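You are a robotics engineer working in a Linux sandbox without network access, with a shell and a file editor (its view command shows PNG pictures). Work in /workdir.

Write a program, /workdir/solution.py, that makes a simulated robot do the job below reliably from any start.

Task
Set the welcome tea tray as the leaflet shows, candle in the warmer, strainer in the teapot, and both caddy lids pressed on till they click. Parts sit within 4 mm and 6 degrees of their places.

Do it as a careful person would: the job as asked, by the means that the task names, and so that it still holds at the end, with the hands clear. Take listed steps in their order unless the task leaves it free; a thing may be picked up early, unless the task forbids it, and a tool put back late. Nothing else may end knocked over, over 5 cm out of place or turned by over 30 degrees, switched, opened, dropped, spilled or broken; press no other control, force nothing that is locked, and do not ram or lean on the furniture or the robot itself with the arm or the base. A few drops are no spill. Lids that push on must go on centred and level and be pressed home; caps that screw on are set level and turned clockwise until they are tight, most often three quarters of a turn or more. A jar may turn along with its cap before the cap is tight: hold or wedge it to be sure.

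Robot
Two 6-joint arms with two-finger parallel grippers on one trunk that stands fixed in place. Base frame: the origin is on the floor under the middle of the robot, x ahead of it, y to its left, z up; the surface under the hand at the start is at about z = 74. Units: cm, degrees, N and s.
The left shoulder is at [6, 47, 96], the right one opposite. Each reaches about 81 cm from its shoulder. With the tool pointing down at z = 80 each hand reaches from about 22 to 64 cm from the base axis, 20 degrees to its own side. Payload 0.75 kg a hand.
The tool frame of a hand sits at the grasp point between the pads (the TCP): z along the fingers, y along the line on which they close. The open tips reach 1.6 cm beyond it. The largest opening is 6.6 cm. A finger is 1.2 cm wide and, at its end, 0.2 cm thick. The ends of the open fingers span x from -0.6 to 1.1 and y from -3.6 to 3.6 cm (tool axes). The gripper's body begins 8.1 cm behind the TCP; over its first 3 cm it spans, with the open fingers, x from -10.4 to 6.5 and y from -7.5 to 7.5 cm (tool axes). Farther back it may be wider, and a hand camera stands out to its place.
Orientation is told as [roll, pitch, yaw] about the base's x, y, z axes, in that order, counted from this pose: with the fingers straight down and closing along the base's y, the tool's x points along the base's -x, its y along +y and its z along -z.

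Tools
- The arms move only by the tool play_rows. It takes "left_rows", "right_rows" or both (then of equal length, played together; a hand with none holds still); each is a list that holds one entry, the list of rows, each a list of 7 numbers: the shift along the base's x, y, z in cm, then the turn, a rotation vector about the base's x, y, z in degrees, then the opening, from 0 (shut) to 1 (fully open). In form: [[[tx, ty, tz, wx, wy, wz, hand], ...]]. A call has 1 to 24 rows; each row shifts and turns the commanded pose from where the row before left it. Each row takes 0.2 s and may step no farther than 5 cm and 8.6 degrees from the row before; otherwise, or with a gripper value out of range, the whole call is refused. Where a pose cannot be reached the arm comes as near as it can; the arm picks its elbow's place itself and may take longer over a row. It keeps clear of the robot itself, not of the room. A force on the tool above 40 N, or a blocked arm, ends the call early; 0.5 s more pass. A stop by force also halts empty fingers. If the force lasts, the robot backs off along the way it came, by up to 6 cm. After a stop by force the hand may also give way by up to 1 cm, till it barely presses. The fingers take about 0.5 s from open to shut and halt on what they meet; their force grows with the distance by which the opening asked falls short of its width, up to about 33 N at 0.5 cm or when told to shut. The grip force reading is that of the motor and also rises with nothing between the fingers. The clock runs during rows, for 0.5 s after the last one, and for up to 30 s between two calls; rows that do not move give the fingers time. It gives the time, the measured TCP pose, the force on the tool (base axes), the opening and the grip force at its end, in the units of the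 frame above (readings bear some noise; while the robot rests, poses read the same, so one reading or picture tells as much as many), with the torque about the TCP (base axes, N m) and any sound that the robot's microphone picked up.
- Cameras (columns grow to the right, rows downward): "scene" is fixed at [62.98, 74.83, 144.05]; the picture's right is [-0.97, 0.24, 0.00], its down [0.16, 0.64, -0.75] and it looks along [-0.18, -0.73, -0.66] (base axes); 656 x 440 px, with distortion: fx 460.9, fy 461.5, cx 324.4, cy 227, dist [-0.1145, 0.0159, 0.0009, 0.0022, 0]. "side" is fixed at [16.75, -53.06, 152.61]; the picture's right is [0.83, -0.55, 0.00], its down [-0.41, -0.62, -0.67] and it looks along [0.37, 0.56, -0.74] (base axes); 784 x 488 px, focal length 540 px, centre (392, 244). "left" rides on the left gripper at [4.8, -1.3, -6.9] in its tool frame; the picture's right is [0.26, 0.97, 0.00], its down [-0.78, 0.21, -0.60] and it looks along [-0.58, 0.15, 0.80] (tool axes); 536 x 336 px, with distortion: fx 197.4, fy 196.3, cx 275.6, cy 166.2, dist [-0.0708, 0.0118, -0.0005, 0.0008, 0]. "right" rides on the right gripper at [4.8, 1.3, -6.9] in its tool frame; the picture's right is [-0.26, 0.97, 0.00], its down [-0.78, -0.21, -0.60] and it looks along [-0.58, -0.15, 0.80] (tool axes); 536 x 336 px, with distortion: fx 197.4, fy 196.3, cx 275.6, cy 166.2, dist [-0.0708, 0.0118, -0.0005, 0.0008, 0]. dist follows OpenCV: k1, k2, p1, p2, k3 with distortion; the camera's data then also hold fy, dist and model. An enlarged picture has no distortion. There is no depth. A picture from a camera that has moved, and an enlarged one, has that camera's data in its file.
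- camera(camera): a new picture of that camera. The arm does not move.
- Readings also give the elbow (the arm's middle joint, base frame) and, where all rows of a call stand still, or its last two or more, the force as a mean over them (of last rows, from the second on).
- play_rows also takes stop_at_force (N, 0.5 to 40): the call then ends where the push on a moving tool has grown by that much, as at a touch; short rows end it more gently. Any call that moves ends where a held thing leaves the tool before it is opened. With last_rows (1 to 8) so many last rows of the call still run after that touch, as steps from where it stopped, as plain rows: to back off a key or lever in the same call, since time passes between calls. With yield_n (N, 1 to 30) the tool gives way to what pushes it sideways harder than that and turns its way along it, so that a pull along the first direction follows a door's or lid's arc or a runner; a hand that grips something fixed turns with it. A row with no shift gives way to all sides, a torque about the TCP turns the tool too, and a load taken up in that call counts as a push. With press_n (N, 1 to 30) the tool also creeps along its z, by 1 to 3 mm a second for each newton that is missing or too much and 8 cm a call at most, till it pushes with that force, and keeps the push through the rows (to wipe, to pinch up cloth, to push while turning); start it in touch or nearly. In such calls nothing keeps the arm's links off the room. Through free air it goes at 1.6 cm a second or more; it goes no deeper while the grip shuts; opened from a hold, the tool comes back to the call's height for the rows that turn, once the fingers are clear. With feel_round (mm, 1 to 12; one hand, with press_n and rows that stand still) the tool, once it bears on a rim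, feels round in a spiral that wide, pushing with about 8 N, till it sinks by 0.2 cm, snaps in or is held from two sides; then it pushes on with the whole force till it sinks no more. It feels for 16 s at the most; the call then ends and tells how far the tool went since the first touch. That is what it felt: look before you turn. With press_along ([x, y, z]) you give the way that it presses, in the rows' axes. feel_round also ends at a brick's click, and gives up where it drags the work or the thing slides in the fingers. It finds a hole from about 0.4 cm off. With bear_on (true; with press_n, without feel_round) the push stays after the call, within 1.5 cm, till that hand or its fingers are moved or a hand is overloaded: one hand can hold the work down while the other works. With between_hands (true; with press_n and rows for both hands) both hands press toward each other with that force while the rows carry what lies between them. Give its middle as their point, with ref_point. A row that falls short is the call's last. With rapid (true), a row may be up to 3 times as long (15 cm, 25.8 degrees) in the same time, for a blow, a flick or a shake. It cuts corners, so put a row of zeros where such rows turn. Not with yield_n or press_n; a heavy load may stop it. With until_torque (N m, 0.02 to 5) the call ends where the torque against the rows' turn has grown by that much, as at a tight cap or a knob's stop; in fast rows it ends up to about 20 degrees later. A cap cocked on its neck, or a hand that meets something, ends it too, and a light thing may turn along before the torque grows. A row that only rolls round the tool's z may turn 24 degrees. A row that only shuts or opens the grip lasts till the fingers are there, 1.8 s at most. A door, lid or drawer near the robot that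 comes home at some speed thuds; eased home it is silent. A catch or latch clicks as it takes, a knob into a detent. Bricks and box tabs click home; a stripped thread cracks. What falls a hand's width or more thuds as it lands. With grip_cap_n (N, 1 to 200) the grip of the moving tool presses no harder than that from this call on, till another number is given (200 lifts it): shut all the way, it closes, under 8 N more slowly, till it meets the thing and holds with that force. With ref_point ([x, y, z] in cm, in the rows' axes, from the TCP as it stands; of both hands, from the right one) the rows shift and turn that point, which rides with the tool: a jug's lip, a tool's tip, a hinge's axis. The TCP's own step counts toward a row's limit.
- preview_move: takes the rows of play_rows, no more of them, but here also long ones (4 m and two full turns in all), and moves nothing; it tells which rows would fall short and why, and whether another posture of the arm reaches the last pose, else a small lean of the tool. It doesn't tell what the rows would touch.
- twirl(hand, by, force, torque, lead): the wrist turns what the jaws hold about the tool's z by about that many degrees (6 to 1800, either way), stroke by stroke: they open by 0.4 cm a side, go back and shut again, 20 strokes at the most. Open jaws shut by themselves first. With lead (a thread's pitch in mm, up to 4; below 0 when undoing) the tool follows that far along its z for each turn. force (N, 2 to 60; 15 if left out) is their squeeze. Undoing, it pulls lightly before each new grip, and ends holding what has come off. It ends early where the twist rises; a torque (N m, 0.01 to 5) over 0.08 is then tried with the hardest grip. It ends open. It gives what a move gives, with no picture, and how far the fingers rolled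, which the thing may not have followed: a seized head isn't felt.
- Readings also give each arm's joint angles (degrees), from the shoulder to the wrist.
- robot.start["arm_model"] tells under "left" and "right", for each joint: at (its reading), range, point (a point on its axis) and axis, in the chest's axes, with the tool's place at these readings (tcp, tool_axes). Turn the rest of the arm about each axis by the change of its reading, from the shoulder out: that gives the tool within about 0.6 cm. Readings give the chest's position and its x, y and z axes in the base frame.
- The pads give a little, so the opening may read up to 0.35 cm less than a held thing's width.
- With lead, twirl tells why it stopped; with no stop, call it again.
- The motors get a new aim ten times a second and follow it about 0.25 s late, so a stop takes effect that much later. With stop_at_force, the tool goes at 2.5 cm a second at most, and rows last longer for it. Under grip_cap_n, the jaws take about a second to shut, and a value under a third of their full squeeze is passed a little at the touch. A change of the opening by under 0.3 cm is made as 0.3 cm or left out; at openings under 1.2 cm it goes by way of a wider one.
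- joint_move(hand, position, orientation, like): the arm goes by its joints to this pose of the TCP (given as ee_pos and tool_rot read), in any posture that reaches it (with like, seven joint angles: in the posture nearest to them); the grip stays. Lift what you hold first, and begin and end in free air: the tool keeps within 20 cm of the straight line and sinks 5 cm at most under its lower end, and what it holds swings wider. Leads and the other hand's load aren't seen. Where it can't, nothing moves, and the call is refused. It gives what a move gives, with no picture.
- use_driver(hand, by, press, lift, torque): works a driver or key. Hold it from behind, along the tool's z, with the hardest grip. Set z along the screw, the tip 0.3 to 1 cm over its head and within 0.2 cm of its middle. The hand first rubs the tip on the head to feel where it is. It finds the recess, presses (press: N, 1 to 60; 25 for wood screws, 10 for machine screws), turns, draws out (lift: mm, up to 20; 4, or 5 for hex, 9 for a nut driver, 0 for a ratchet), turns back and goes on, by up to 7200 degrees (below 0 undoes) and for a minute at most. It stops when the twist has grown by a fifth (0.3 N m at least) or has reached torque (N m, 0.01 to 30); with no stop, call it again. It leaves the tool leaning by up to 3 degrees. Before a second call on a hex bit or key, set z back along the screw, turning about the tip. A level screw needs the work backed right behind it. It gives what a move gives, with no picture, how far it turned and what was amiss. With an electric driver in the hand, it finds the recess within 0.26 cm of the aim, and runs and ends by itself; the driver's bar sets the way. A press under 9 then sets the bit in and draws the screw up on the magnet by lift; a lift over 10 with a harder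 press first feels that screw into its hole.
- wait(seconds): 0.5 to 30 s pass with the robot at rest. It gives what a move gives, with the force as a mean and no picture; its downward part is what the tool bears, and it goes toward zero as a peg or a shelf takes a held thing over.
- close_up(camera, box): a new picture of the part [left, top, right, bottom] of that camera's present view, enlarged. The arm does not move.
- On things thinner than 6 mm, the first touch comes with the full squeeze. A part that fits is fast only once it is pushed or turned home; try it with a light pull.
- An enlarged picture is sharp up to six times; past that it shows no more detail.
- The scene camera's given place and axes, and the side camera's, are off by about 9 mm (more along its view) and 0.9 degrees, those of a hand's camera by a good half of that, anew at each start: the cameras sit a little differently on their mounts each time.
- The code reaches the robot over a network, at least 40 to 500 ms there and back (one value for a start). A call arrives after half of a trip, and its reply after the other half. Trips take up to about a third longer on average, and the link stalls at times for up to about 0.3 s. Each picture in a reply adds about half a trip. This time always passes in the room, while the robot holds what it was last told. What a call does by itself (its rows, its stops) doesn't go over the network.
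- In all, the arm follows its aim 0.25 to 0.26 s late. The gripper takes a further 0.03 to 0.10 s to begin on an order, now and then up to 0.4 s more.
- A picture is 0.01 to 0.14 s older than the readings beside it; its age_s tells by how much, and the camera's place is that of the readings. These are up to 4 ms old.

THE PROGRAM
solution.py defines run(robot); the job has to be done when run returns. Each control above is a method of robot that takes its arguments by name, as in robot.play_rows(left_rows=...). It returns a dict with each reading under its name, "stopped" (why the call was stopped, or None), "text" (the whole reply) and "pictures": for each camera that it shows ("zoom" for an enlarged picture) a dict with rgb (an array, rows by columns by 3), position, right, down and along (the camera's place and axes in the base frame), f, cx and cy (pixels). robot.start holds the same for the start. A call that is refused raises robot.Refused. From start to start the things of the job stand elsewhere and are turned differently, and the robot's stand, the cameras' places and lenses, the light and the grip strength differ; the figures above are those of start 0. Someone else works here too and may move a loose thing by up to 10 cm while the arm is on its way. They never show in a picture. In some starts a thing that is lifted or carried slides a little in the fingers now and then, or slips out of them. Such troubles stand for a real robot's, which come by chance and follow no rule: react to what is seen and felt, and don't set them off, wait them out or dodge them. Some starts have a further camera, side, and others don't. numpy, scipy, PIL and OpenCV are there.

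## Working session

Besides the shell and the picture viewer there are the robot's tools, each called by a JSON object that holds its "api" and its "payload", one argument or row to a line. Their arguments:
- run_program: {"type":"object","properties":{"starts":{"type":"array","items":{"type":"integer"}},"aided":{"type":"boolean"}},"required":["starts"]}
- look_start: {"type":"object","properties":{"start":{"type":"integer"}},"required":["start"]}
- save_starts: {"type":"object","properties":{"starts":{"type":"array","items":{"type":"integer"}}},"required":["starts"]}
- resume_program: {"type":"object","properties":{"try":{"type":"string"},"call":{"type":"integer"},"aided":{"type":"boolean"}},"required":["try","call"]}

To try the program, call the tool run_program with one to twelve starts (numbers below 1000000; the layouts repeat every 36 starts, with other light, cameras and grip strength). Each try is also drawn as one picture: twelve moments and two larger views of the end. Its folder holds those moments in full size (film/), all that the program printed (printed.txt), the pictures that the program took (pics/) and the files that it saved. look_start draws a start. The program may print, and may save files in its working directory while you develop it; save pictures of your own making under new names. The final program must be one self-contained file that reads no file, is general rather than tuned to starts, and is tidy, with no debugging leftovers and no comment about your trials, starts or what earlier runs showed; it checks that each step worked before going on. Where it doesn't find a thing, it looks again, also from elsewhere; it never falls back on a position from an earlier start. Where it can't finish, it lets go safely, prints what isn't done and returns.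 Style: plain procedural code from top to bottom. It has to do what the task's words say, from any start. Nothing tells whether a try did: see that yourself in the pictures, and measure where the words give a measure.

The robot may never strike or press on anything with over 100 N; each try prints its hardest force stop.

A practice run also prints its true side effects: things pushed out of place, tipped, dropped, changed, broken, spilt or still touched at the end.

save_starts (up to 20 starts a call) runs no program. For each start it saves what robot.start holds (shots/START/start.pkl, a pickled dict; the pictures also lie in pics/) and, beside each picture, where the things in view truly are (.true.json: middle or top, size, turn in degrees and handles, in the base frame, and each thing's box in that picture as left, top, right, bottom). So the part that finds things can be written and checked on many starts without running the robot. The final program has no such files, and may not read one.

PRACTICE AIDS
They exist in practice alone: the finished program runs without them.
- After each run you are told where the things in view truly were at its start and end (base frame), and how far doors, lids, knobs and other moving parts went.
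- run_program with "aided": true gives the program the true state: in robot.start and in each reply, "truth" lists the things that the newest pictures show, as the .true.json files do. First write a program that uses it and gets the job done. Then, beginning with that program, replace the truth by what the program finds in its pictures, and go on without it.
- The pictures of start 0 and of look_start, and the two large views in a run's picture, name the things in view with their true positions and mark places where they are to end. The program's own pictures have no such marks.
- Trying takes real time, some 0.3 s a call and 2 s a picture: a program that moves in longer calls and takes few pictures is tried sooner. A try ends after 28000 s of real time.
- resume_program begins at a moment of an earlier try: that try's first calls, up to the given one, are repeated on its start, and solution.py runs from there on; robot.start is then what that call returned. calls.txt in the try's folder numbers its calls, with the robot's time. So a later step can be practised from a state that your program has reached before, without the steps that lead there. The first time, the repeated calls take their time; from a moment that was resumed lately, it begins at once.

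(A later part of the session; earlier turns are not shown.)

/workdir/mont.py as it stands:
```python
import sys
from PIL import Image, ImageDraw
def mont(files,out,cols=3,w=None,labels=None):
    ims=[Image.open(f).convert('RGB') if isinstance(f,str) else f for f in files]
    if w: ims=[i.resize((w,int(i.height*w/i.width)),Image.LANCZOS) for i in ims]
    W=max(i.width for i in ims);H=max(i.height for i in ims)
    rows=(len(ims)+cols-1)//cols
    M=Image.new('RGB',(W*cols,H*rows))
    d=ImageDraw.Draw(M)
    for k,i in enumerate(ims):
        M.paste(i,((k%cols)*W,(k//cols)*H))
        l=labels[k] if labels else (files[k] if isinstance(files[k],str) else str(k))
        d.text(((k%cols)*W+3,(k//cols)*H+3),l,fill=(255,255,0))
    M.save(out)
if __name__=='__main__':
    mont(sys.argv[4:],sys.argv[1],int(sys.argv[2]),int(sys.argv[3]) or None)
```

View /tmp/m.png

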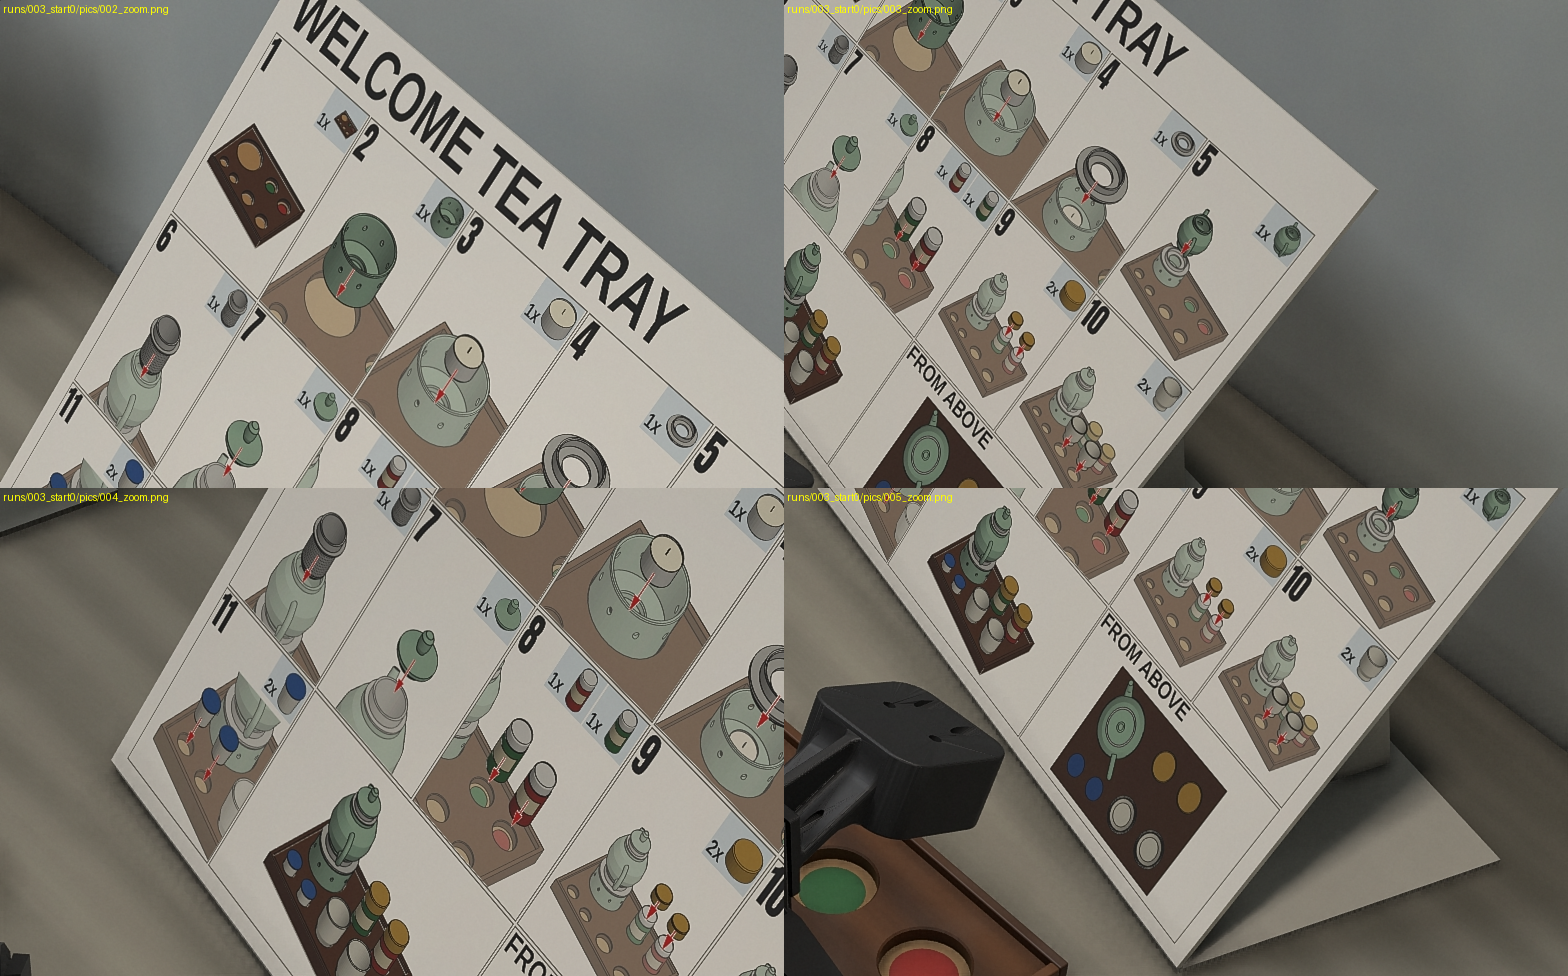

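```bash
cd /workdir; cat > /tmp/r.py <<'EOF'
import cv2,numpy as np
im=cv2.imread('runs/003_start0/pics/005_zoom.png')
cv2.imwrite('/tmp/a.png',cv2.resize(im[160:420,250:460],None,fx=4,fy=4,interpolation=cv2.INTER_CUBIC))
src=np.float32([[1120-784,666-488],[1226-784,791-488],[1146-784,895-488],[1051-784,767-488]])
S=30
dst=np.float32([[0,0],[29.2,0],[29.2,20.2],[0,20.2]])*S+80
H=cv2.getPerspectiveTransform(src,dst)
cv2.imwrite('/tmp/b.png',cv2.warpPerspective(im,H,(1040,780),flags=cv2.INTER_CUBIC))
EOF
python3 /tmp/r.py; python3 mont.py /tmp/m.png 2 0 /tmp/a.png /tmp/b.png
cat > lay.py <<'EOF'
import json,glob,pickle,numpy as np
def things(s):
    T=[]
    for f in sorted(glob.glob(f'shots/{s}/pics/*.true.json')):
        for t in json.load(open(f))['things']:
            if not any(t['name']==u['name'] and np.allclose(t['centre'],u['centre']) for u in T): T.append(t)
    return T
if __name__=='__main__':
  import collections
  D=collections.defaultdict(list)
  for s in range(36):
    T=things(s); d=pickle.load(open(f'shots/{s}/start.pkl','rb'))
    tr=[t for t in T if t['name']=='welcome tea tray'][0]; tp=[t for t in T if t['name']=='green teapot'][0]
    print(s,len(T),tr['centre'],tr['yaw'],'pot',tp['centre'],tp['yaw'],d['pictures']['scene']['position'],d['pictures']['side']['position'] if 'side' in d['pictures'] else None, d['left_ee_pos'],d['right_ee_pos'],d['chest position'])
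    for t in T: D[t['name']].append(t['centre']+t['size']+[t['yaw']])
  for k,v in D.items():
    v=np.array(v); print(k,len(v),v.min(0),v.max(0))
EOF
python3 lay.py
```

```text
0 16 [55.1, 6.9, 75.0] -85.0 pot [64.3, 32.5, 77.7] 90.0 [ 62.98  74.83 144.05] [ 16.75 -53.06 152.61] [38.41, 16.27, 98.02] [36.75, -19.72, 97.66] [0.01, 0.01, 96.01]
1 16 [50.8, 6.0, 75.0] -90.0 pot [59.8, 30.7, 77.7] 87.0 [ 13.23  66.49 151.85] [ 73.19  92.13 175.36] [32.31, 14.51, 103.49] [32.75, -13.15, 103.7] [0.02, 0.01, 96.0]
2 16 [52.5, 2.0, 75.0] -95.0 pot [59.6, 27.2, 77.7] 88.0 [ 40.46 -64.89 160.83] [-18.12  60.16 186.68] [34.69, 6.65, 103.64] [31.12, -16.84, 108.11] [-0.01, 0.0, 96.0]
3 16 [53.4, 1.9, 75.0] -82.0 pot [59.3, 27.5, 77.7] 90.0 [  6.11 -72.13 188.71] [ 75.8  -43.13 161.26] [27.58, 8.82, 107.81] [31.84, -15.33, 105.54] [-0.0, -0.0, 95.98]
4 16 [51.2, -1.4, 75.0] -90.0 pot [59.3, 22.5, 77.7] 90.0 [-15.67  82.37 222.16] [ 74.42  40.59 163.93] [34.67, 6.46, 97.76] [36.96, -19.28, 97.03] [-0.0, -0.01, 95.99]
5 16 [55.6, 13.0, 75.0] -87.0 pot [64.3, 37.6, 77.7] 90.0 [ 68.5   74.93 143.81] [  4.88  59.99 156.3 ] [42.21, 31.45, 97.83] [36.56, -66.65, 105.81] [0.0, 0.0, 96.0]
6 16 [54.8, 5.7, 75.0] -98.0 pot [56.0, 32.8, 77.7] 91.0 [ 82.41 -56.59 145.34] [-12.5  -79.99 166.33] [33.22, 12.26, 104.06] [32.94, -12.72, 98.65] [0.01, 0.0, 96.01]
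7 16 [50.7, 1.1, 75.0] -86.0 pot [62.8, 26.8, 77.7] 96.0 [ 29.89  70.34 148.97] [ 21.12 -72.27 149.02] [27.78, 8.22, 106.51] [35.19, -22.5, 101.26] [0.01, 0.01, 95.99]
8 16 [54.1, 1.6, 75.0] -87.0 pot [60.2, 26.5, 77.7] 85.0 [ 78.52 -42.77 163.5 ] [ 17.28 -50.47 164.45] [27.86, 7.92, 105.14] [35.86, -21.42, 105.65] [-0.0, -0.01, 96.0]
9 16 [53.3, 12.9, 75.0] -87.0 pot [59.3, 37.6, 77.7] 90.0 [ 30.7   92.98 137.67] [ 47.15 -75.24 193.24] [37.92, 23.89, 98.94] [28.25, -5.62, 104.19] [0.02, -0.01, 96.02]
10 16 [50.8, 11.0, 75.0] -90.0 pot [57.8, 35.7, 77.7] 91.0 [ 16.22 103.62 173.21] [ 71.89  61.79 160.83] [33.94, 24.5, 106.41] [28.31, -5.45, 107.49] [0.0, -0.0, 95.99]
11 16 [58.3, 2.2, 75.0] -89.0 pot [63.4, 26.8, 77.7] 95.0 [ 27.62  57.82 161.41] [ 58.41 -62.25 161.41] [26.59, 11.57, 106.58] [26.42, -11.82, 107.3] [-0.0, 0.0, 95.97]
12 16 [48.6, -9.5, 75.0] -91.0 pot [69.7, 13.6, 77.7] 89.0 [ 26.61 -83.11 145.77] [ 80.09  47.7  145.76] [34.97, 4.82, 103.35] [38.47, -26.74, 103.49] [0.0, 0.0, 96.0]
13 16 [52.2, 1.7, 75.0] -93.0 pot [62.4, 26.4, 77.7] 90.0 [ 15.71  95.65 160.26] [ 81.09  44.98 158.35] [32.46, 13.95, 99.62] [31.73, -72.36, 97.74] [0.0, -0.01, 95.99]
14 16 [48.7, 2.4, 75.0] -92.0 pot [61.0, 27.5, 77.7] 99.0 [ 18.48  66.07 141.45] [ 31.67 -70.67 141.49] [26.48, 11.75, 107.75] [33.44, -11.23, 99.41] [0.01, -0.0, 95.97]
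15 16 [54.5, 3.0, 75.0] -91.0 pot [60.7, 28.3, 77.7] 90.0 [ 36.88  71.72 152.74] [-62.43  95.27 188.23] [28.27, 6.13, 105.88] [38.02, -23.45, 102.96] [-0.02, -0.03, 96.0]
16 16 [49.0, 0.9, 75.0] -88.0 pot [59.3, 27.5, 77.7] 90.0 [ 76.81  92.14 172.75] [-33.51  68.46 172.79] [33.46, 11.32, 104.59] [40.17, -23.0, 98.28] [-0.02, 0.01, 96.0]
17 16 [54.3, 2.5, 75.0] -88.0 pot [68.5, 28.4, 77.7] 95.0 [ 22.48 -74.68 139.25] [ 28.84  73.62 139.22] [39.01, 14.92, 97.72] [31.86, -15.24, 102.37] [-0.03, -0.01, 95.99]
18 16 [60.1, 6.8, 75.0] -91.0 pot [69.7, 31.9, 77.7] 75.0 [ 24.66 -65.63 141.21] [ 12.72  68.81 144.12] [36.47, 20.43, 104.71] [33.49, -10.89, 98.49] [-0.01, 0.0, 96.0]
19 16 [61.2, -4.2, 75.0] 96.0 pot [65.7, 22.3, 77.7] 76.0 [ 34.05  67.09 149.45] [ 86.35 -70.77 149.45] [33.55, 11.25, 104.99] [35.14, -22.52, 100.82] [-0.01, -0.0, 95.99]
20 16 [51.0, 0.8, 75.0] -98.0 pot [59.5, 27.5, 77.7] 94.0 [ 18.69  72.16 135.35] [ -0.73 134.67 171.93] [28.78, 2.72, 104.21] [36.93, -29.47, 98.84] [-0.01, 0.01, 96.0]
21 16 [56.1, 2.9, 75.0] -91.0 pot [59.3, 27.5, 77.7] 90.0 [ 76.82 -46.66 165.69] [  3.08 -65.87 193.58] [27.82, 8.1, 106.76] [37.73, -17.75, 97.96] [0.01, 0.01, 96.0]
22 16 [56.5, -0.1, 75.0] -95.0 pot [62.4, 25.2, 77.7] 98.0 [ 31.74 -74.76 139.26] [ 61.71  99.31 158.16] [32.4, 14.14, 99.73] [32.83, -12.96, 100.64] [-0.01, 0.02, 96.0]
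23 16 [54.6, 3.2, 75.0] -90.0 pot [60.5, 30.1, 77.7] 99.0 [ 26.72 -69.18 148.67] [ 64.08 101.23 170.12] [26.99, 10.48, 107.06] [31.63, -15.84, 106.61] [0.0, -0.0, 96.0]
24 16 [54.0, 1.7, 75.0] -90.0 pot [57.7, 26.7, 77.7] -88.0 [ 79.07  47.01 156.82] [ 29.51  99.22 165.44] [33.94, 9.77, 98.12] [37.36, -18.46, 100.73] [-0.0, 0.0, 96.0]
25 16 [52.8, -4.8, 75.0] -85.0 pot [58.3, 23.1, 77.7] 91.0 [  2.68 -78.8  137.4 ] [ 78.99  64.19 137.41] [35.13, 2.84, 101.19] [35.64, -21.82, 105.76] [-0.01, -0.0, 96.01]
26 16 [50.7, 0.9, 75.0] -87.0 pot [58.7, 25.7, 77.7] 92.0 [ 27.96 -77.16 142.54] [-22.99  80.26 220.49] [37.67, 17.91, 98.14] [27.38, -9.21, 107.61] [0.0, 0.01, 96.0]
27 16 [53.2, -3.1, 75.0] -86.0 pot [59.3, 22.5, 77.7] 90.0 [ 20.91  67.15 139.74] [ 79.38 -70.36 139.7 ] [28.67, 3.52, 106.39] [36.44, -28.08, 98.34] [-0.01, -0.0, 96.0]
28 16 [56.5, -8.7, 75.0] -91.0 pot [63.7, 17.6, 77.7] 88.0 [ 38.4  -85.78 148.05] [ 76.09  55.97 148.03] [33.88, 10.03, 98.55] [41.94, -23.34, 99.72] [0.01, -0.01, 96.01]
29 16 [54.9, 4.6, 75.0] -84.0 pot [66.2, 32.8, 77.7] 173.0 [ 33.84  59.7  160.31] [ 22.59 -68.15 144.31] [27.24, 9.78, 107.05] [30.95, -17.05, 107.65] [0.01, 0.0, 96.02]
30 16 [57.6, -2.7, 75.0] -89.0 pot [63.9, 21.7, 77.7] 96.0 [ 87.41  42.94 154.51] [ 16.4  -91.7  182.49] [34.31, 8.57, 102.27] [36.35, -32.07, 99.5] [0.01, 0.0, 95.99]
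31 16 [51.2, 2.6, 75.0] -94.0 pot [61.0, 28.1, 77.7] 85.0 [ 62.81 -69.73 148.31] [-44.71 100.86 194.17] [39.06, 14.72, 97.45] [37.78, -17.55, 97.67] [0.01, 0.0, 96.01]
32 16 [52.4, -9.8, 75.0] -87.0 pot [59.3, 16.4, 77.7] 100.0 [ 12.18 -94.68 182.29] [ 71.53  77.57 175.14] [28.88, -0.03, 103.41] [41.43, -35.98, 101.96] [-0.0, 0.0, 96.0]
33 16 [50.8, -4.0, 75.0] -90.0 pot [62.1, 21.9, 77.7] 83.0 [-33.34 145.04 231.54] [ 67.74 -72.35 151.61] [34.99, 3.79, 100.38] [42.09, -42.44, 103.16] [0.01, -0.02, 96.0]
34 16 [51.1, 1.3, 75.0] -87.0 pot [59.3, 27.5, 77.7] 90.0 [ 74.08 -57.01 160.45] [-17.13  97.45 215.27] [33.89, 10.06, 102.56] [35.95, -21.2, 104.59] [0.02, 0.0, 95.99]
35 16 [54.2, 0.3, 75.0] 91.0 pot [58.9, 25.6, 77.7] 100.0 [ 11.33 -71.21 135.97] [ 66.99  66.79 135.96] [38.06, 17.05, 97.23] [26.72, -11.16, 107.52] [0.01, 0.01, 95.98]
welcome tea tray 36 [ 48.6  -9.8  75.   29.2  20.2   2.1 -98. ] [61.2 13.  75.  29.2 20.2  2.1 96. ]
teapot warmer 36 [  30.2    7.9   76.1    9.2    9.2    4.2 -175. ] [ 40.1  38.9  76.1   9.2   9.2   4.2 172. ]
warmer candle 36 [  28.3  -18.3   74.8    3.8    3.8    1.6 -144. ] [ 65.6  33.1  74.8   3.8   3.8   1.6 175. ]
steel warmer ring 36 [  44.2   13.5   74.8    9.2    9.2    1.7 -149. ] [ 53.8  39.3  74.8   9.2   9.2   1.7 176. ]
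green teapot 36 [ 56.   13.6  77.7  15.5   9.6   7.4 -88. ] [ 69.7  37.6  77.7  15.5   9.6   7.4 173. ]
tea strainer 36 [  29.8  -22.9   76.5    6.     6.     5.  -173. ] [ 42.9  19.2  76.5   6.    6.    5.  176. ]
teapot lid 36 [  28.   -40.8   75.5    5.4    5.4    3.1 -174. ] [ 49.6  10.7  75.5   5.4   5.4   3.1 177. ]
white tea cup 72 [  30.2  -41.3   76.6    5.8    5.7    5.2 -174. ] [ 78.1 -14.6  76.6   5.8   5.7   5.2 174. ]
milk portion 72 [  27.2  -42.9   75.2    3.4    3.4    2.5 -167. ] [ 72.   21.6  75.2   3.4   3.4   2.5 174. ]
green tea caddy 36 [  28.3  -48.4   77.     4.4    4.4    6.  -113. ] [ 71.3  -2.6  77.    4.4   4.4   6.  177. ]
red tea caddy 36 [  30.4  -42.9   77.     4.4    4.4    6.  -176. ] [ 75.2  11.1  77.    4.4   4.4   6.  163. ]
caddy lid 72 [  29.7  -46.9   74.8    4.8    4.8    1.6 -179. ] [ 70.7  -4.5  74.8   4.8   4.8   1.6 176. ]
thin red candle 24 [ 39.3 -54.   77.9   1.3   1.3   6.2  90. ] [ 44.3 -39.   77.9   1.3   1.3   6.2  90. ]
leaf sprig 10 [ 34.3  32.   76.4   8.6   2.4   2.  -96. ] [ 45.3  52.   76.4   8.6   2.4   2.  -90. ]
wooden zebra 1 [ 32.1 -66.9  76.3   4.    1.6   4.6  85. ] [ 32.1 -66.9  76.3   4.    1.6   4.6  85. ]
wooden elephant 1 [ 37.1 -39.5  76.    4.    1.6   4.1 -96. ] [ 37.1 -39.5  76.    4.    1.6   4.1 -96. ]
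```

View /tmp/m.png

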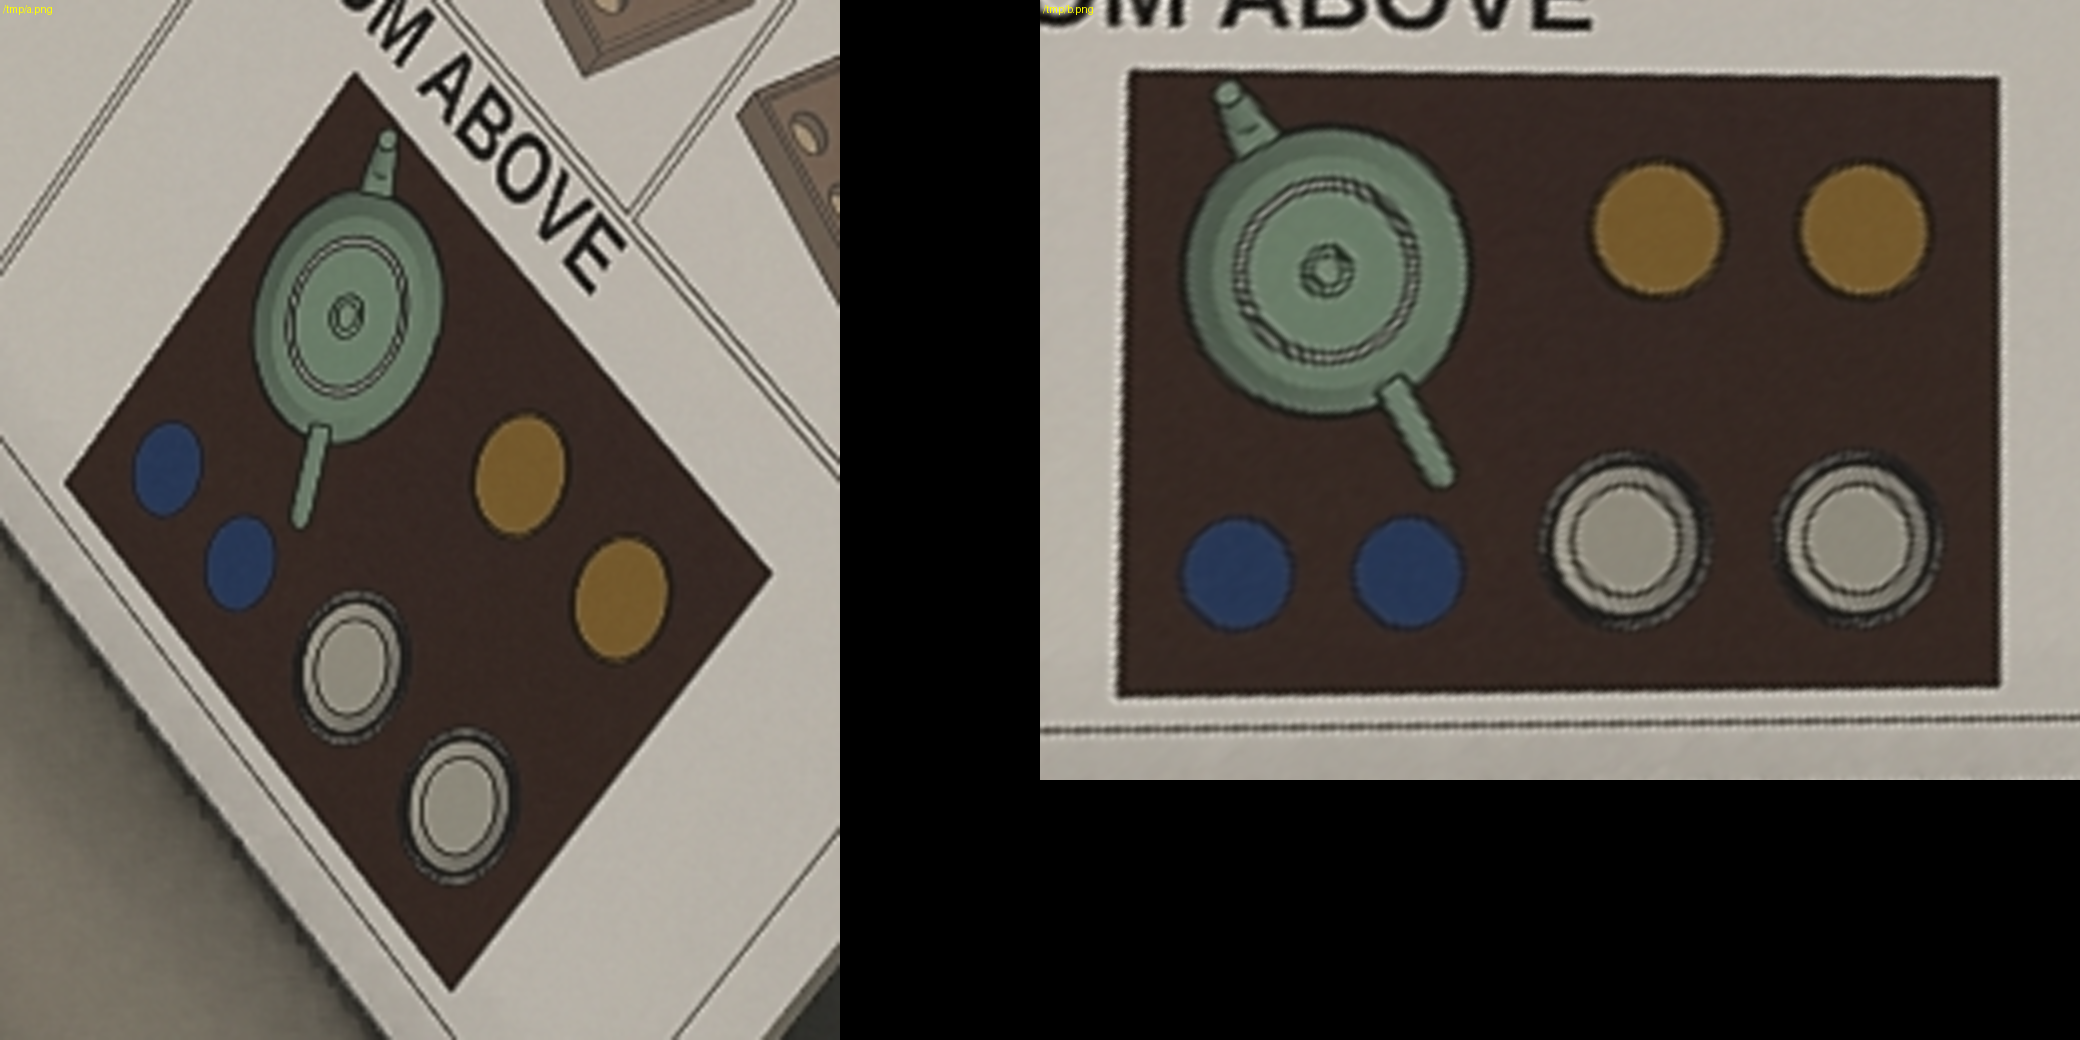

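```bash
cd /workdir; python3 mont.py /tmp/m.png 3 0 shots/{12,19,24,29,35,18}/pics/000_scene.png; cat > /tmp/p.py <<'EOF'
import sys; sys.path.insert(0,'/workdir')
from lay import *
from PIL import Image, ImageDraw
ims=[]
col={'teapot warmer':(100,200,150),'warmer candle':(255,255,200),'steel warmer ring':(160,160,160),'green teapot':(100,200,150),'tea strainer':(120,120,140),'teapot lid':(100,200,150),'white tea cup':(255,255,255),'milk portion':(50,80,255),'green tea caddy':(0,160,0),'red tea caddy':(220,0,0),'caddy lid':(220,170,0)}
S=3.2
def P(x,y): return ((50-y)*S,(85-x)*S)
for s in range(36):
    im=Image.new('RGB',(330,215),(60,60,60)); d=ImageDraw.Draw(im)
    for t in things(s):
        x,y,_=t['centre']; a=np.radians(t['yaw']); u=np.array([np.cos(a),np.sin(a)]); v=np.array([-u[1],u[0]])
        if t['name'] in col and t['name']!='green teapot':
            r=t['size'][0]/2; d.ellipse([*P(x+r,y+r),*P(x-r,y-r)],fill=col[t['name']])
        else:
            d.polygon([P(*(np.array([x,y])+i*u*t['size'][0]/2+j*v*t['size'][1]/2)) for i,j in((1,1),(1,-1),(-1,-1),(-1,1))],outline=col.get(t['name'],(200,120,60)))
            d.line([P(x,y),P(*(np.array([x,y])+u*t['size'][0]/2))],fill=(255,0,255))
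    for sy in (47,-47):
        for R in (60,72): d.ellipse([*P(6+R,sy+R),*P(6-R,sy-R)],outline=(90,90,90))
    ims.append(im)
from mont import mont
mont(ims,'/tmp/l.png',6,labels=[str(i) for i in range(36)])
EOF
python3 /tmp/p.py
```

```text
(no output)
```

View /tmp/m.png

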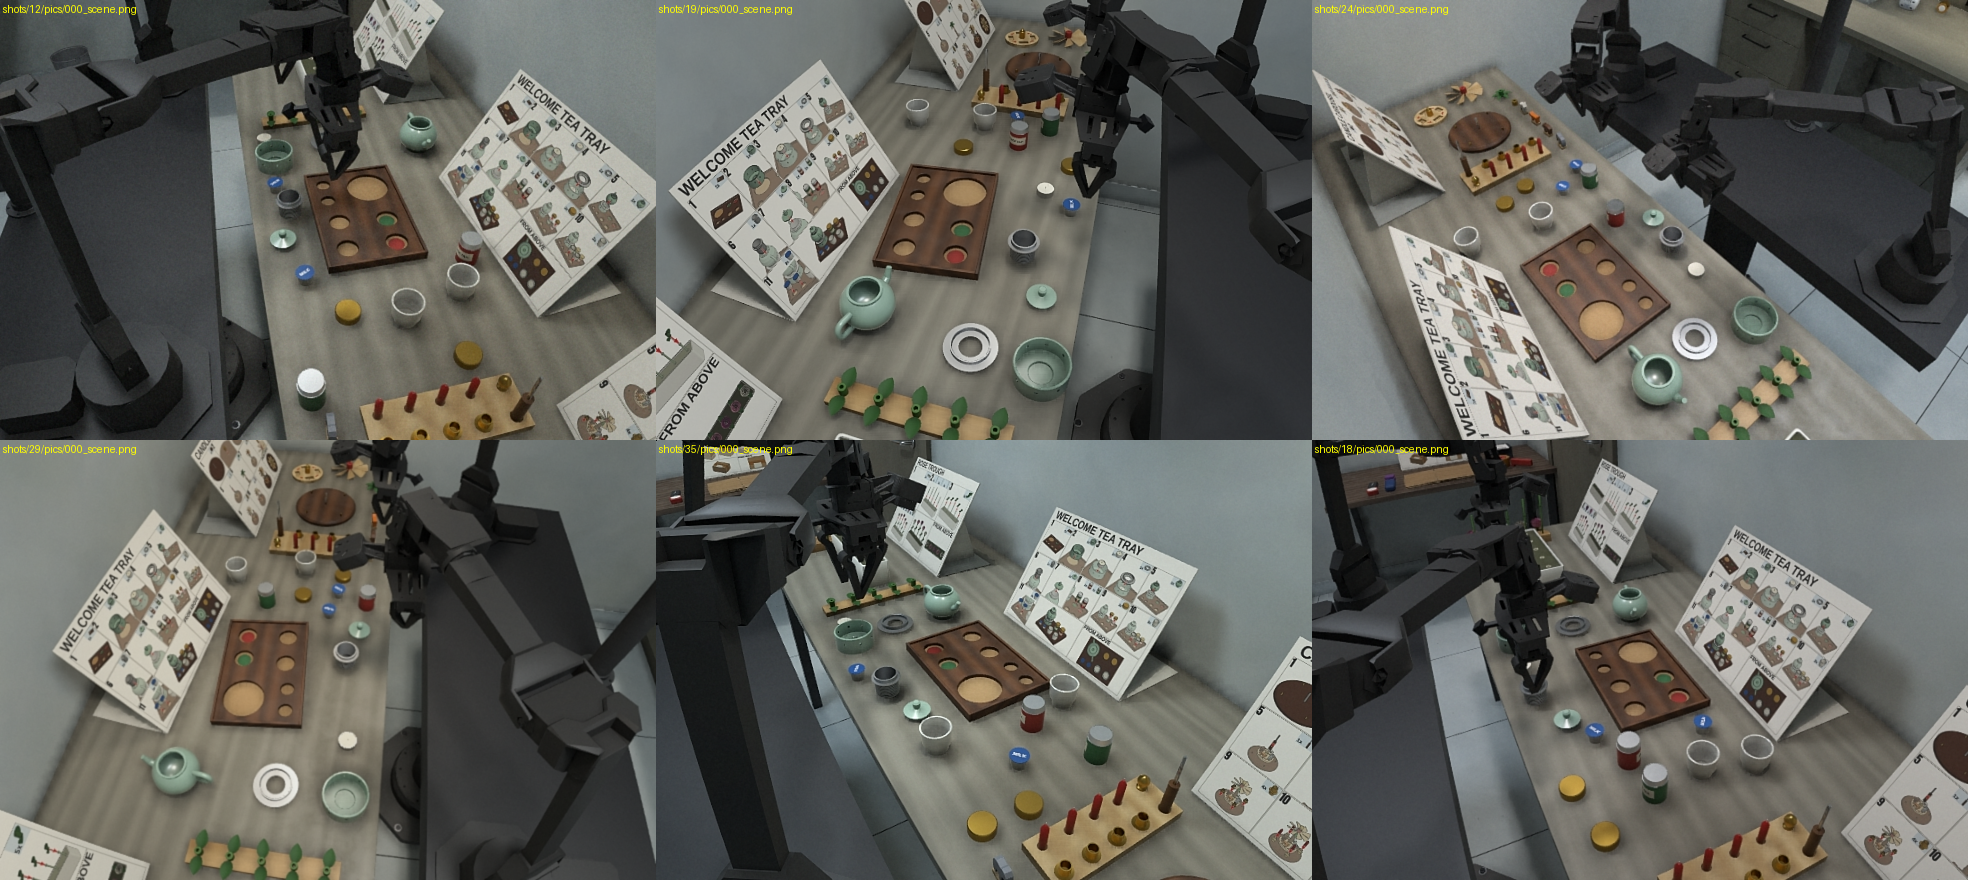

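View /tmp/l.png

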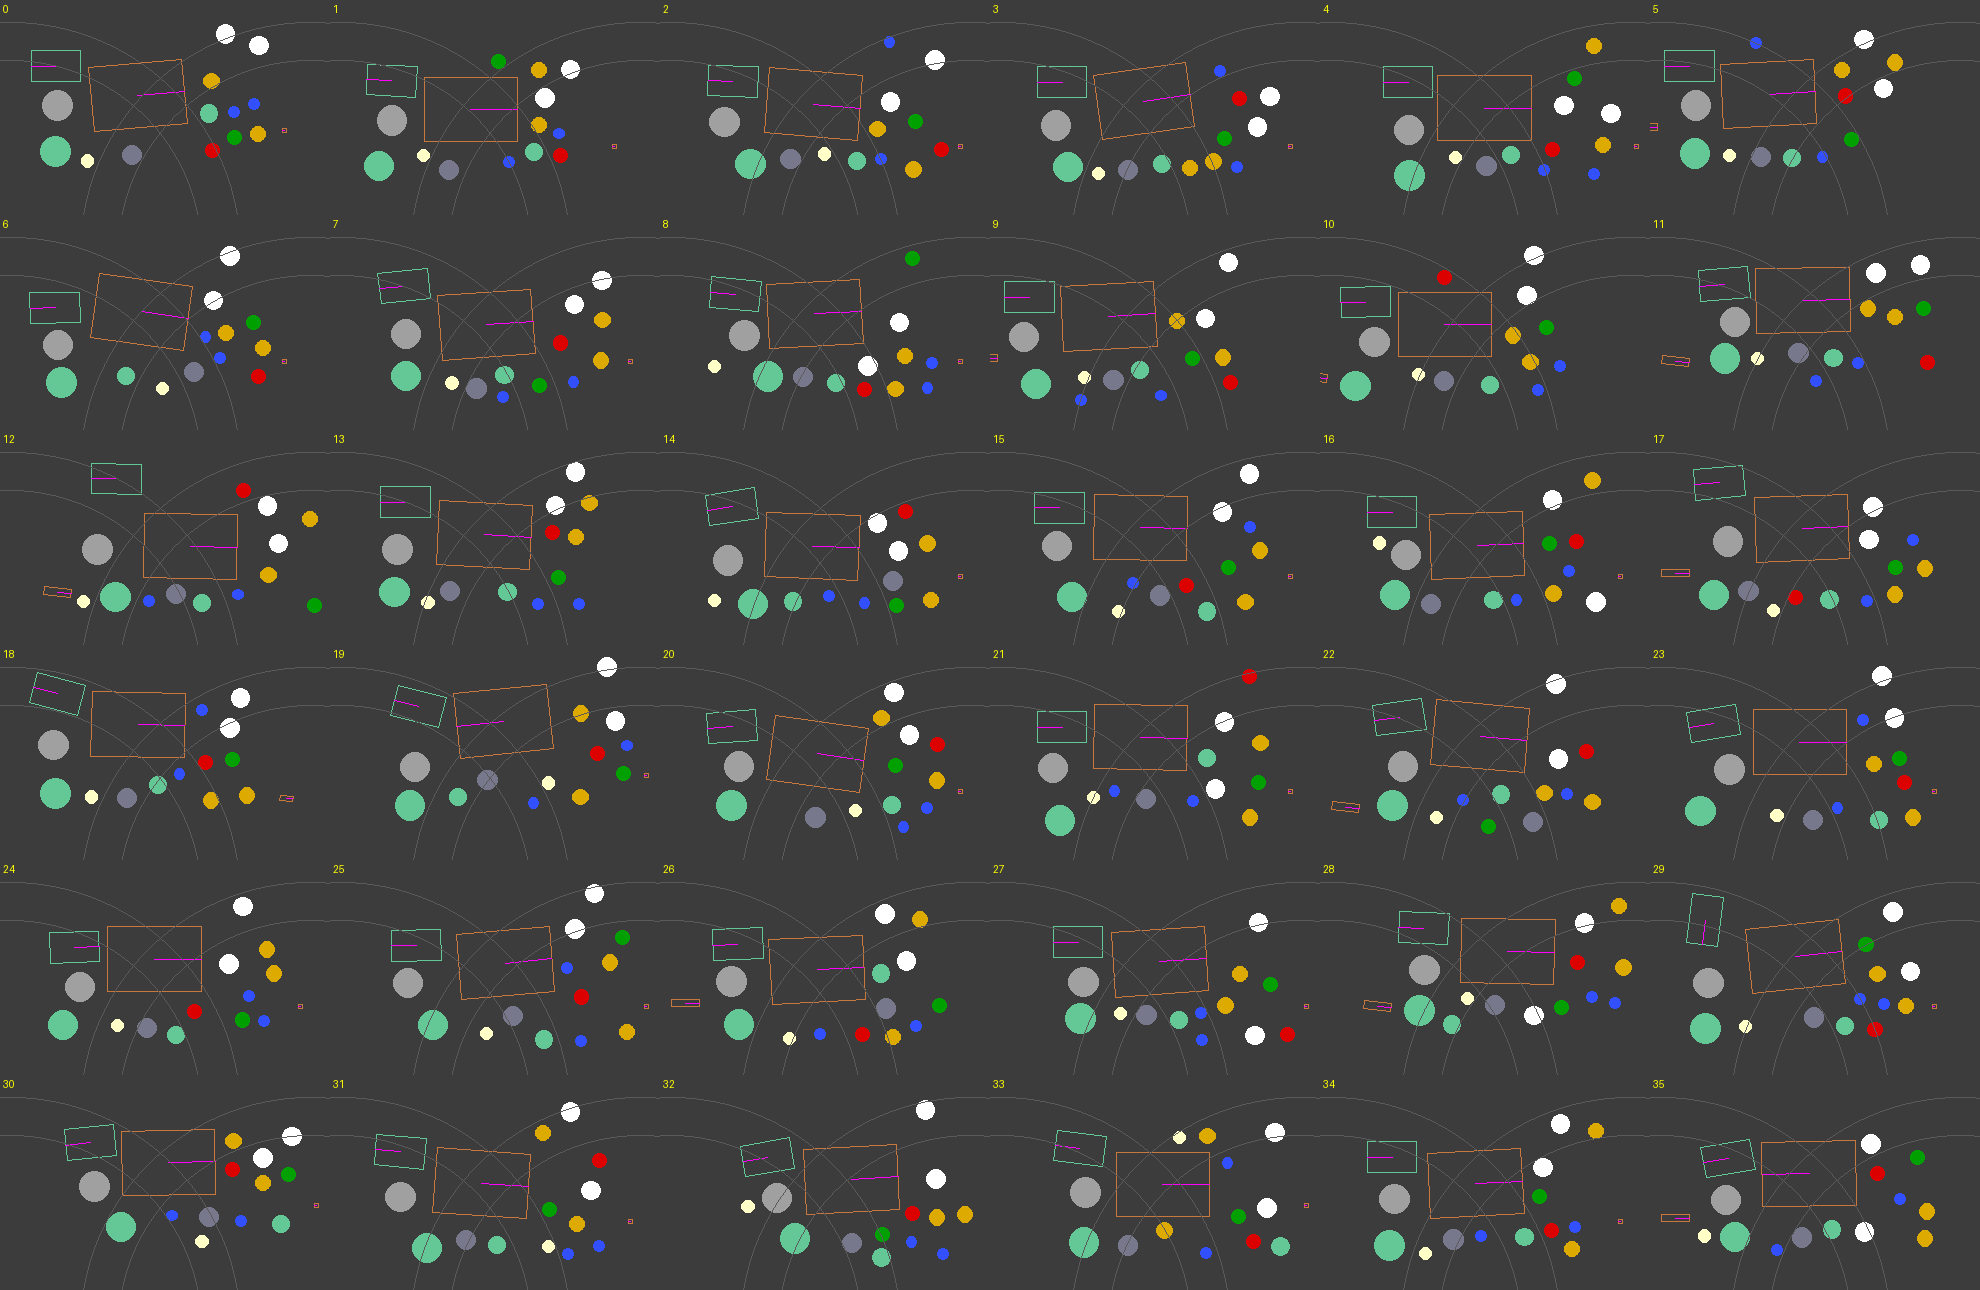

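```bash
cd /workdir; pip list 2>/dev/null | head -40; python3 -c "import cv2,scipy,numpy;print(cv2.__version__,scipy.__version__,numpy.__version__)"; cat > solution.py <<'EOF'
import numpy as np, json
from PIL import Image
def run(robot):
    tr = robot.start["truth"]
    print(type(tr), json.dumps(tr, default=str)[:1500])
    for cam in ("scene","side"):
        p = robot.start["pictures"][cam]
        seen=set()
        L = tr if isinstance(tr,list) else tr["things"]
        for t in L:
            if t["name"] in seen or t["name"].startswith("thin"): continue
            seen.add(t["name"])
            d = np.array(t["centre"])-p["position"]
            x,y = d@p["right"]/(d@p["along"]), d@p["down"]/(d@p["along"])
            if "dist" in p:
                r2=x*x+y*y; k=1+p["dist"][0]*r2+p["dist"][1]*r2*r2; x*=k;y*=k
            u,v = p["cx"]+p["f"]*x, p["cy"]+p["f"]*y
            h = max(36, max(t["size"])*p["f"]/(d@p["along"])*0.55)
            try:
                r = robot.close_up(camera=cam, box=[int(u-h),int(v-h),int(u+h),int(v+h)])
                print(cam,t["name"],r["text"])
            except robot.Refused as e: print(e)
EOF
```

```text
4.12.0 1.16.1 2.3.5
```

{"api": "run_program", "payload": {
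  "starts": [5],
  "aided": true
}}

```text
start 5: the program ran to its end; ended at 3 s after 26 calls; force stops 0; side effects: none; picture: runs/004_start5/film.png
truly, at the start (base frame, cm): welcome tea tray middle [55.6, 13.0, 75.0], turned -87.0 degrees; teapot warmer middle [37.1, 36.0, 76.1], turned 116.0 degrees; warmer candle middle [36.5, 25.2, 74.8], turned -136.0 degrees; steel warmer ring middle [52.1, 35.6, 74.8], turned 176.0 degrees; green teapot middle [64.3, 37.6, 77.7], turned 90.0 degrees; tea strainer middle [35.9, 15.2, 76.5], turned 73.0 degrees; teapot lid middle [35.6, 5.6, 75.5], turned -32.0 degrees; white tea cup middle [72.7, -16.8, 76.6], turned -6.0 degrees; white tea cup middle [57.3, -23.0, 76.6], turned 115.0 degrees; milk portion middle [36.0, -3.9, 75.2], turned -113.0 degrees; milk portion middle [71.6, 16.8, 75.2], turned 137.0 degrees; green tea caddy middle [41.5, -12.9, 77.0], turned 23.0 degrees; red tea caddy middle [55.0, -11.2, 77.0], turned -26.0 degrees; caddy lid middle [65.5, -26.5, 74.8], turned -94.0 degrees; caddy lid middle [63.1, -10.0, 74.8], turned -98.0 degrees; leaf sprig middle [45.3, 52.0, 76.4], turned -90.0 degrees
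truly, at the end (base frame, cm): welcome tea tray middle [55.6, 13.0, 75.0], turned -87.0 degrees; teapot warmer middle [37.1, 36.0, 76.1], turned 116.0 degrees; warmer candle middle [36.5, 25.2, 74.8], turned -136.0 degrees; steel warmer ring middle [52.1, 35.6, 74.8], turned 176.0 degrees; green teapot middle [64.3, 37.6, 77.7], turned 90.0 degrees; tea strainer middle [35.9, 15.2, 76.5], turned 73.0 degrees; teapot lid middle [35.6, 5.6, 75.5], turned -32.0 degrees; white tea cup middle [72.7, -16.8, 76.6], turned -6.0 degrees; white tea cup middle [57.3, -23.0, 76.6], turned 115.0 degrees; milk portion middle [36.0, -3.9, 75.2], turned -113.0 degrees; milk portion middle [71.6, 16.8, 75.2], turned 137.0 degrees; green tea caddy middle [41.5, -12.9, 77.0], turned 23.0 degrees; red tea caddy middle [55.0, -11.2, 77.0], turned -26.0 degrees; caddy lid middle [65.5, -26.5, 74.8], turned -94.0 degrees; caddy lid middle [63.1, -10.0, 74.8], turned -98.0 degrees; leaf sprig middle [45.3, 52.0, 76.4], turned -90.0 degrees
": [74.0, 81.4]}, {"name": "tea strainer", "centre": [35.9, 15.2, 76.5], "size": [6.0, 6.0, 5.0], "yaw": 73.0, "tilt": 0, "foot_top_z": [74.0, 79.0]}, {"name": "teapot lid", "centre": [35.6, 5.6, 75.5], "size": [5.4, 5.4, 3.1], "yaw": -32.0, "tilt": 0, "foot_top_z": [74.0, 77.1]}, {"name": "white tea cup", "centre": [72.7, -16.8, 76.6], "size": [5.8, 5.7, 5.2], "yaw": -6.0, "tilt": 0, "foot_top_z": [74.0, 79.2]}, {"name": "white tea cup", "centre": [57.3, -23.0, 76.6], "size": [5.8, 5.7, 5.2], "yaw": 115.0, "tilt": 0, "foot_top_z": [74.0, 79.2]}, {"name": "milk portion", "centre": [36.0, -3.9, 75.2], "size": [3.4, 3.4, 2.5], "yaw": -113.0, "tilt": 0, "foot_top_z": [74.0, 76.5]}, {"name": "milk portion", "centre": [71.6, 16.8, 75.2], "size": [3.4, 3.4, 2.5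], "yaw": 137.0, "tilt": 0, "foot_top_z": [74.0, 76.5]}, {"name": "g
scene welcome tea tray 2.66 times; it has an f, cx and cy of its own
scene teapot warmer 6.03 times; it has an f, cx and cy of its own
scene warmer candle 6.11 times; it has an f, cx and cy of its own
scene steel warmer ring 6.04 times; it has an f, cx and cy of its own
scene green teapot 3.79 times; it has an f, cx and cy of its own
scene tea strainer 6.15 times; it has an f, cx and cy of its own
scene teapot lid 6.15 times; it has an f, cx and cy of its own
scene white tea cup 6.00 times; it has an f, cx and cy of its own
scene milk portion 6.14 times; it has an f, cx and cy of its own
scene green tea caddy 6.10 times; it has an f, cx and cy of its own
scene red tea caddy 6.08 times; it has an f, cx and cy of its own
scene caddy lid 5.98 times; it has an f, cx and cy of its own
451 is not a number from 0 to 440
side welcome tea tray 2.71 times; it has an f, cx and cy of its own
side teapot warmer 6.78 times; it has an f, cx and cy of its own
side warmer candle 6.78 times; it has an f, cx and cy of its own
side steel warmer ring 6.78 times; it has an f, cx and cy of its own
side green teapot 4.56 times; it has an f, cx and cy of its own
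side tea strainer 6.78 times; it has an f, cx and cy of its own
side teapot lid 6.78 times; it has an f, cx and cy of its own
side white tea cup 6.78 times; it has an f, cx and cy of its own
side milk portion 6.78 times; it has an f, cx and cy of its own
side green tea caddy 6.78 times; it has an f, cx and cy of its own
side red tea caddy 6.78 times; it has an f, cx and cy of its own
side caddy lid 6.78 times; it has an f, cx and cy of its own
side leaf sprig 6.78 times; it has an f, cx and cy of its own
```

```bash
cd /workdir; python3 mont.py /tmp/m.png 3 0 runs/004_start5/pics/00[1-9]_zoom.png runs/004_start5/pics/01[0-2]_zoom.png; ls runs/004_start5/pics/*zoom.png | wc -l
```

```text
25
```

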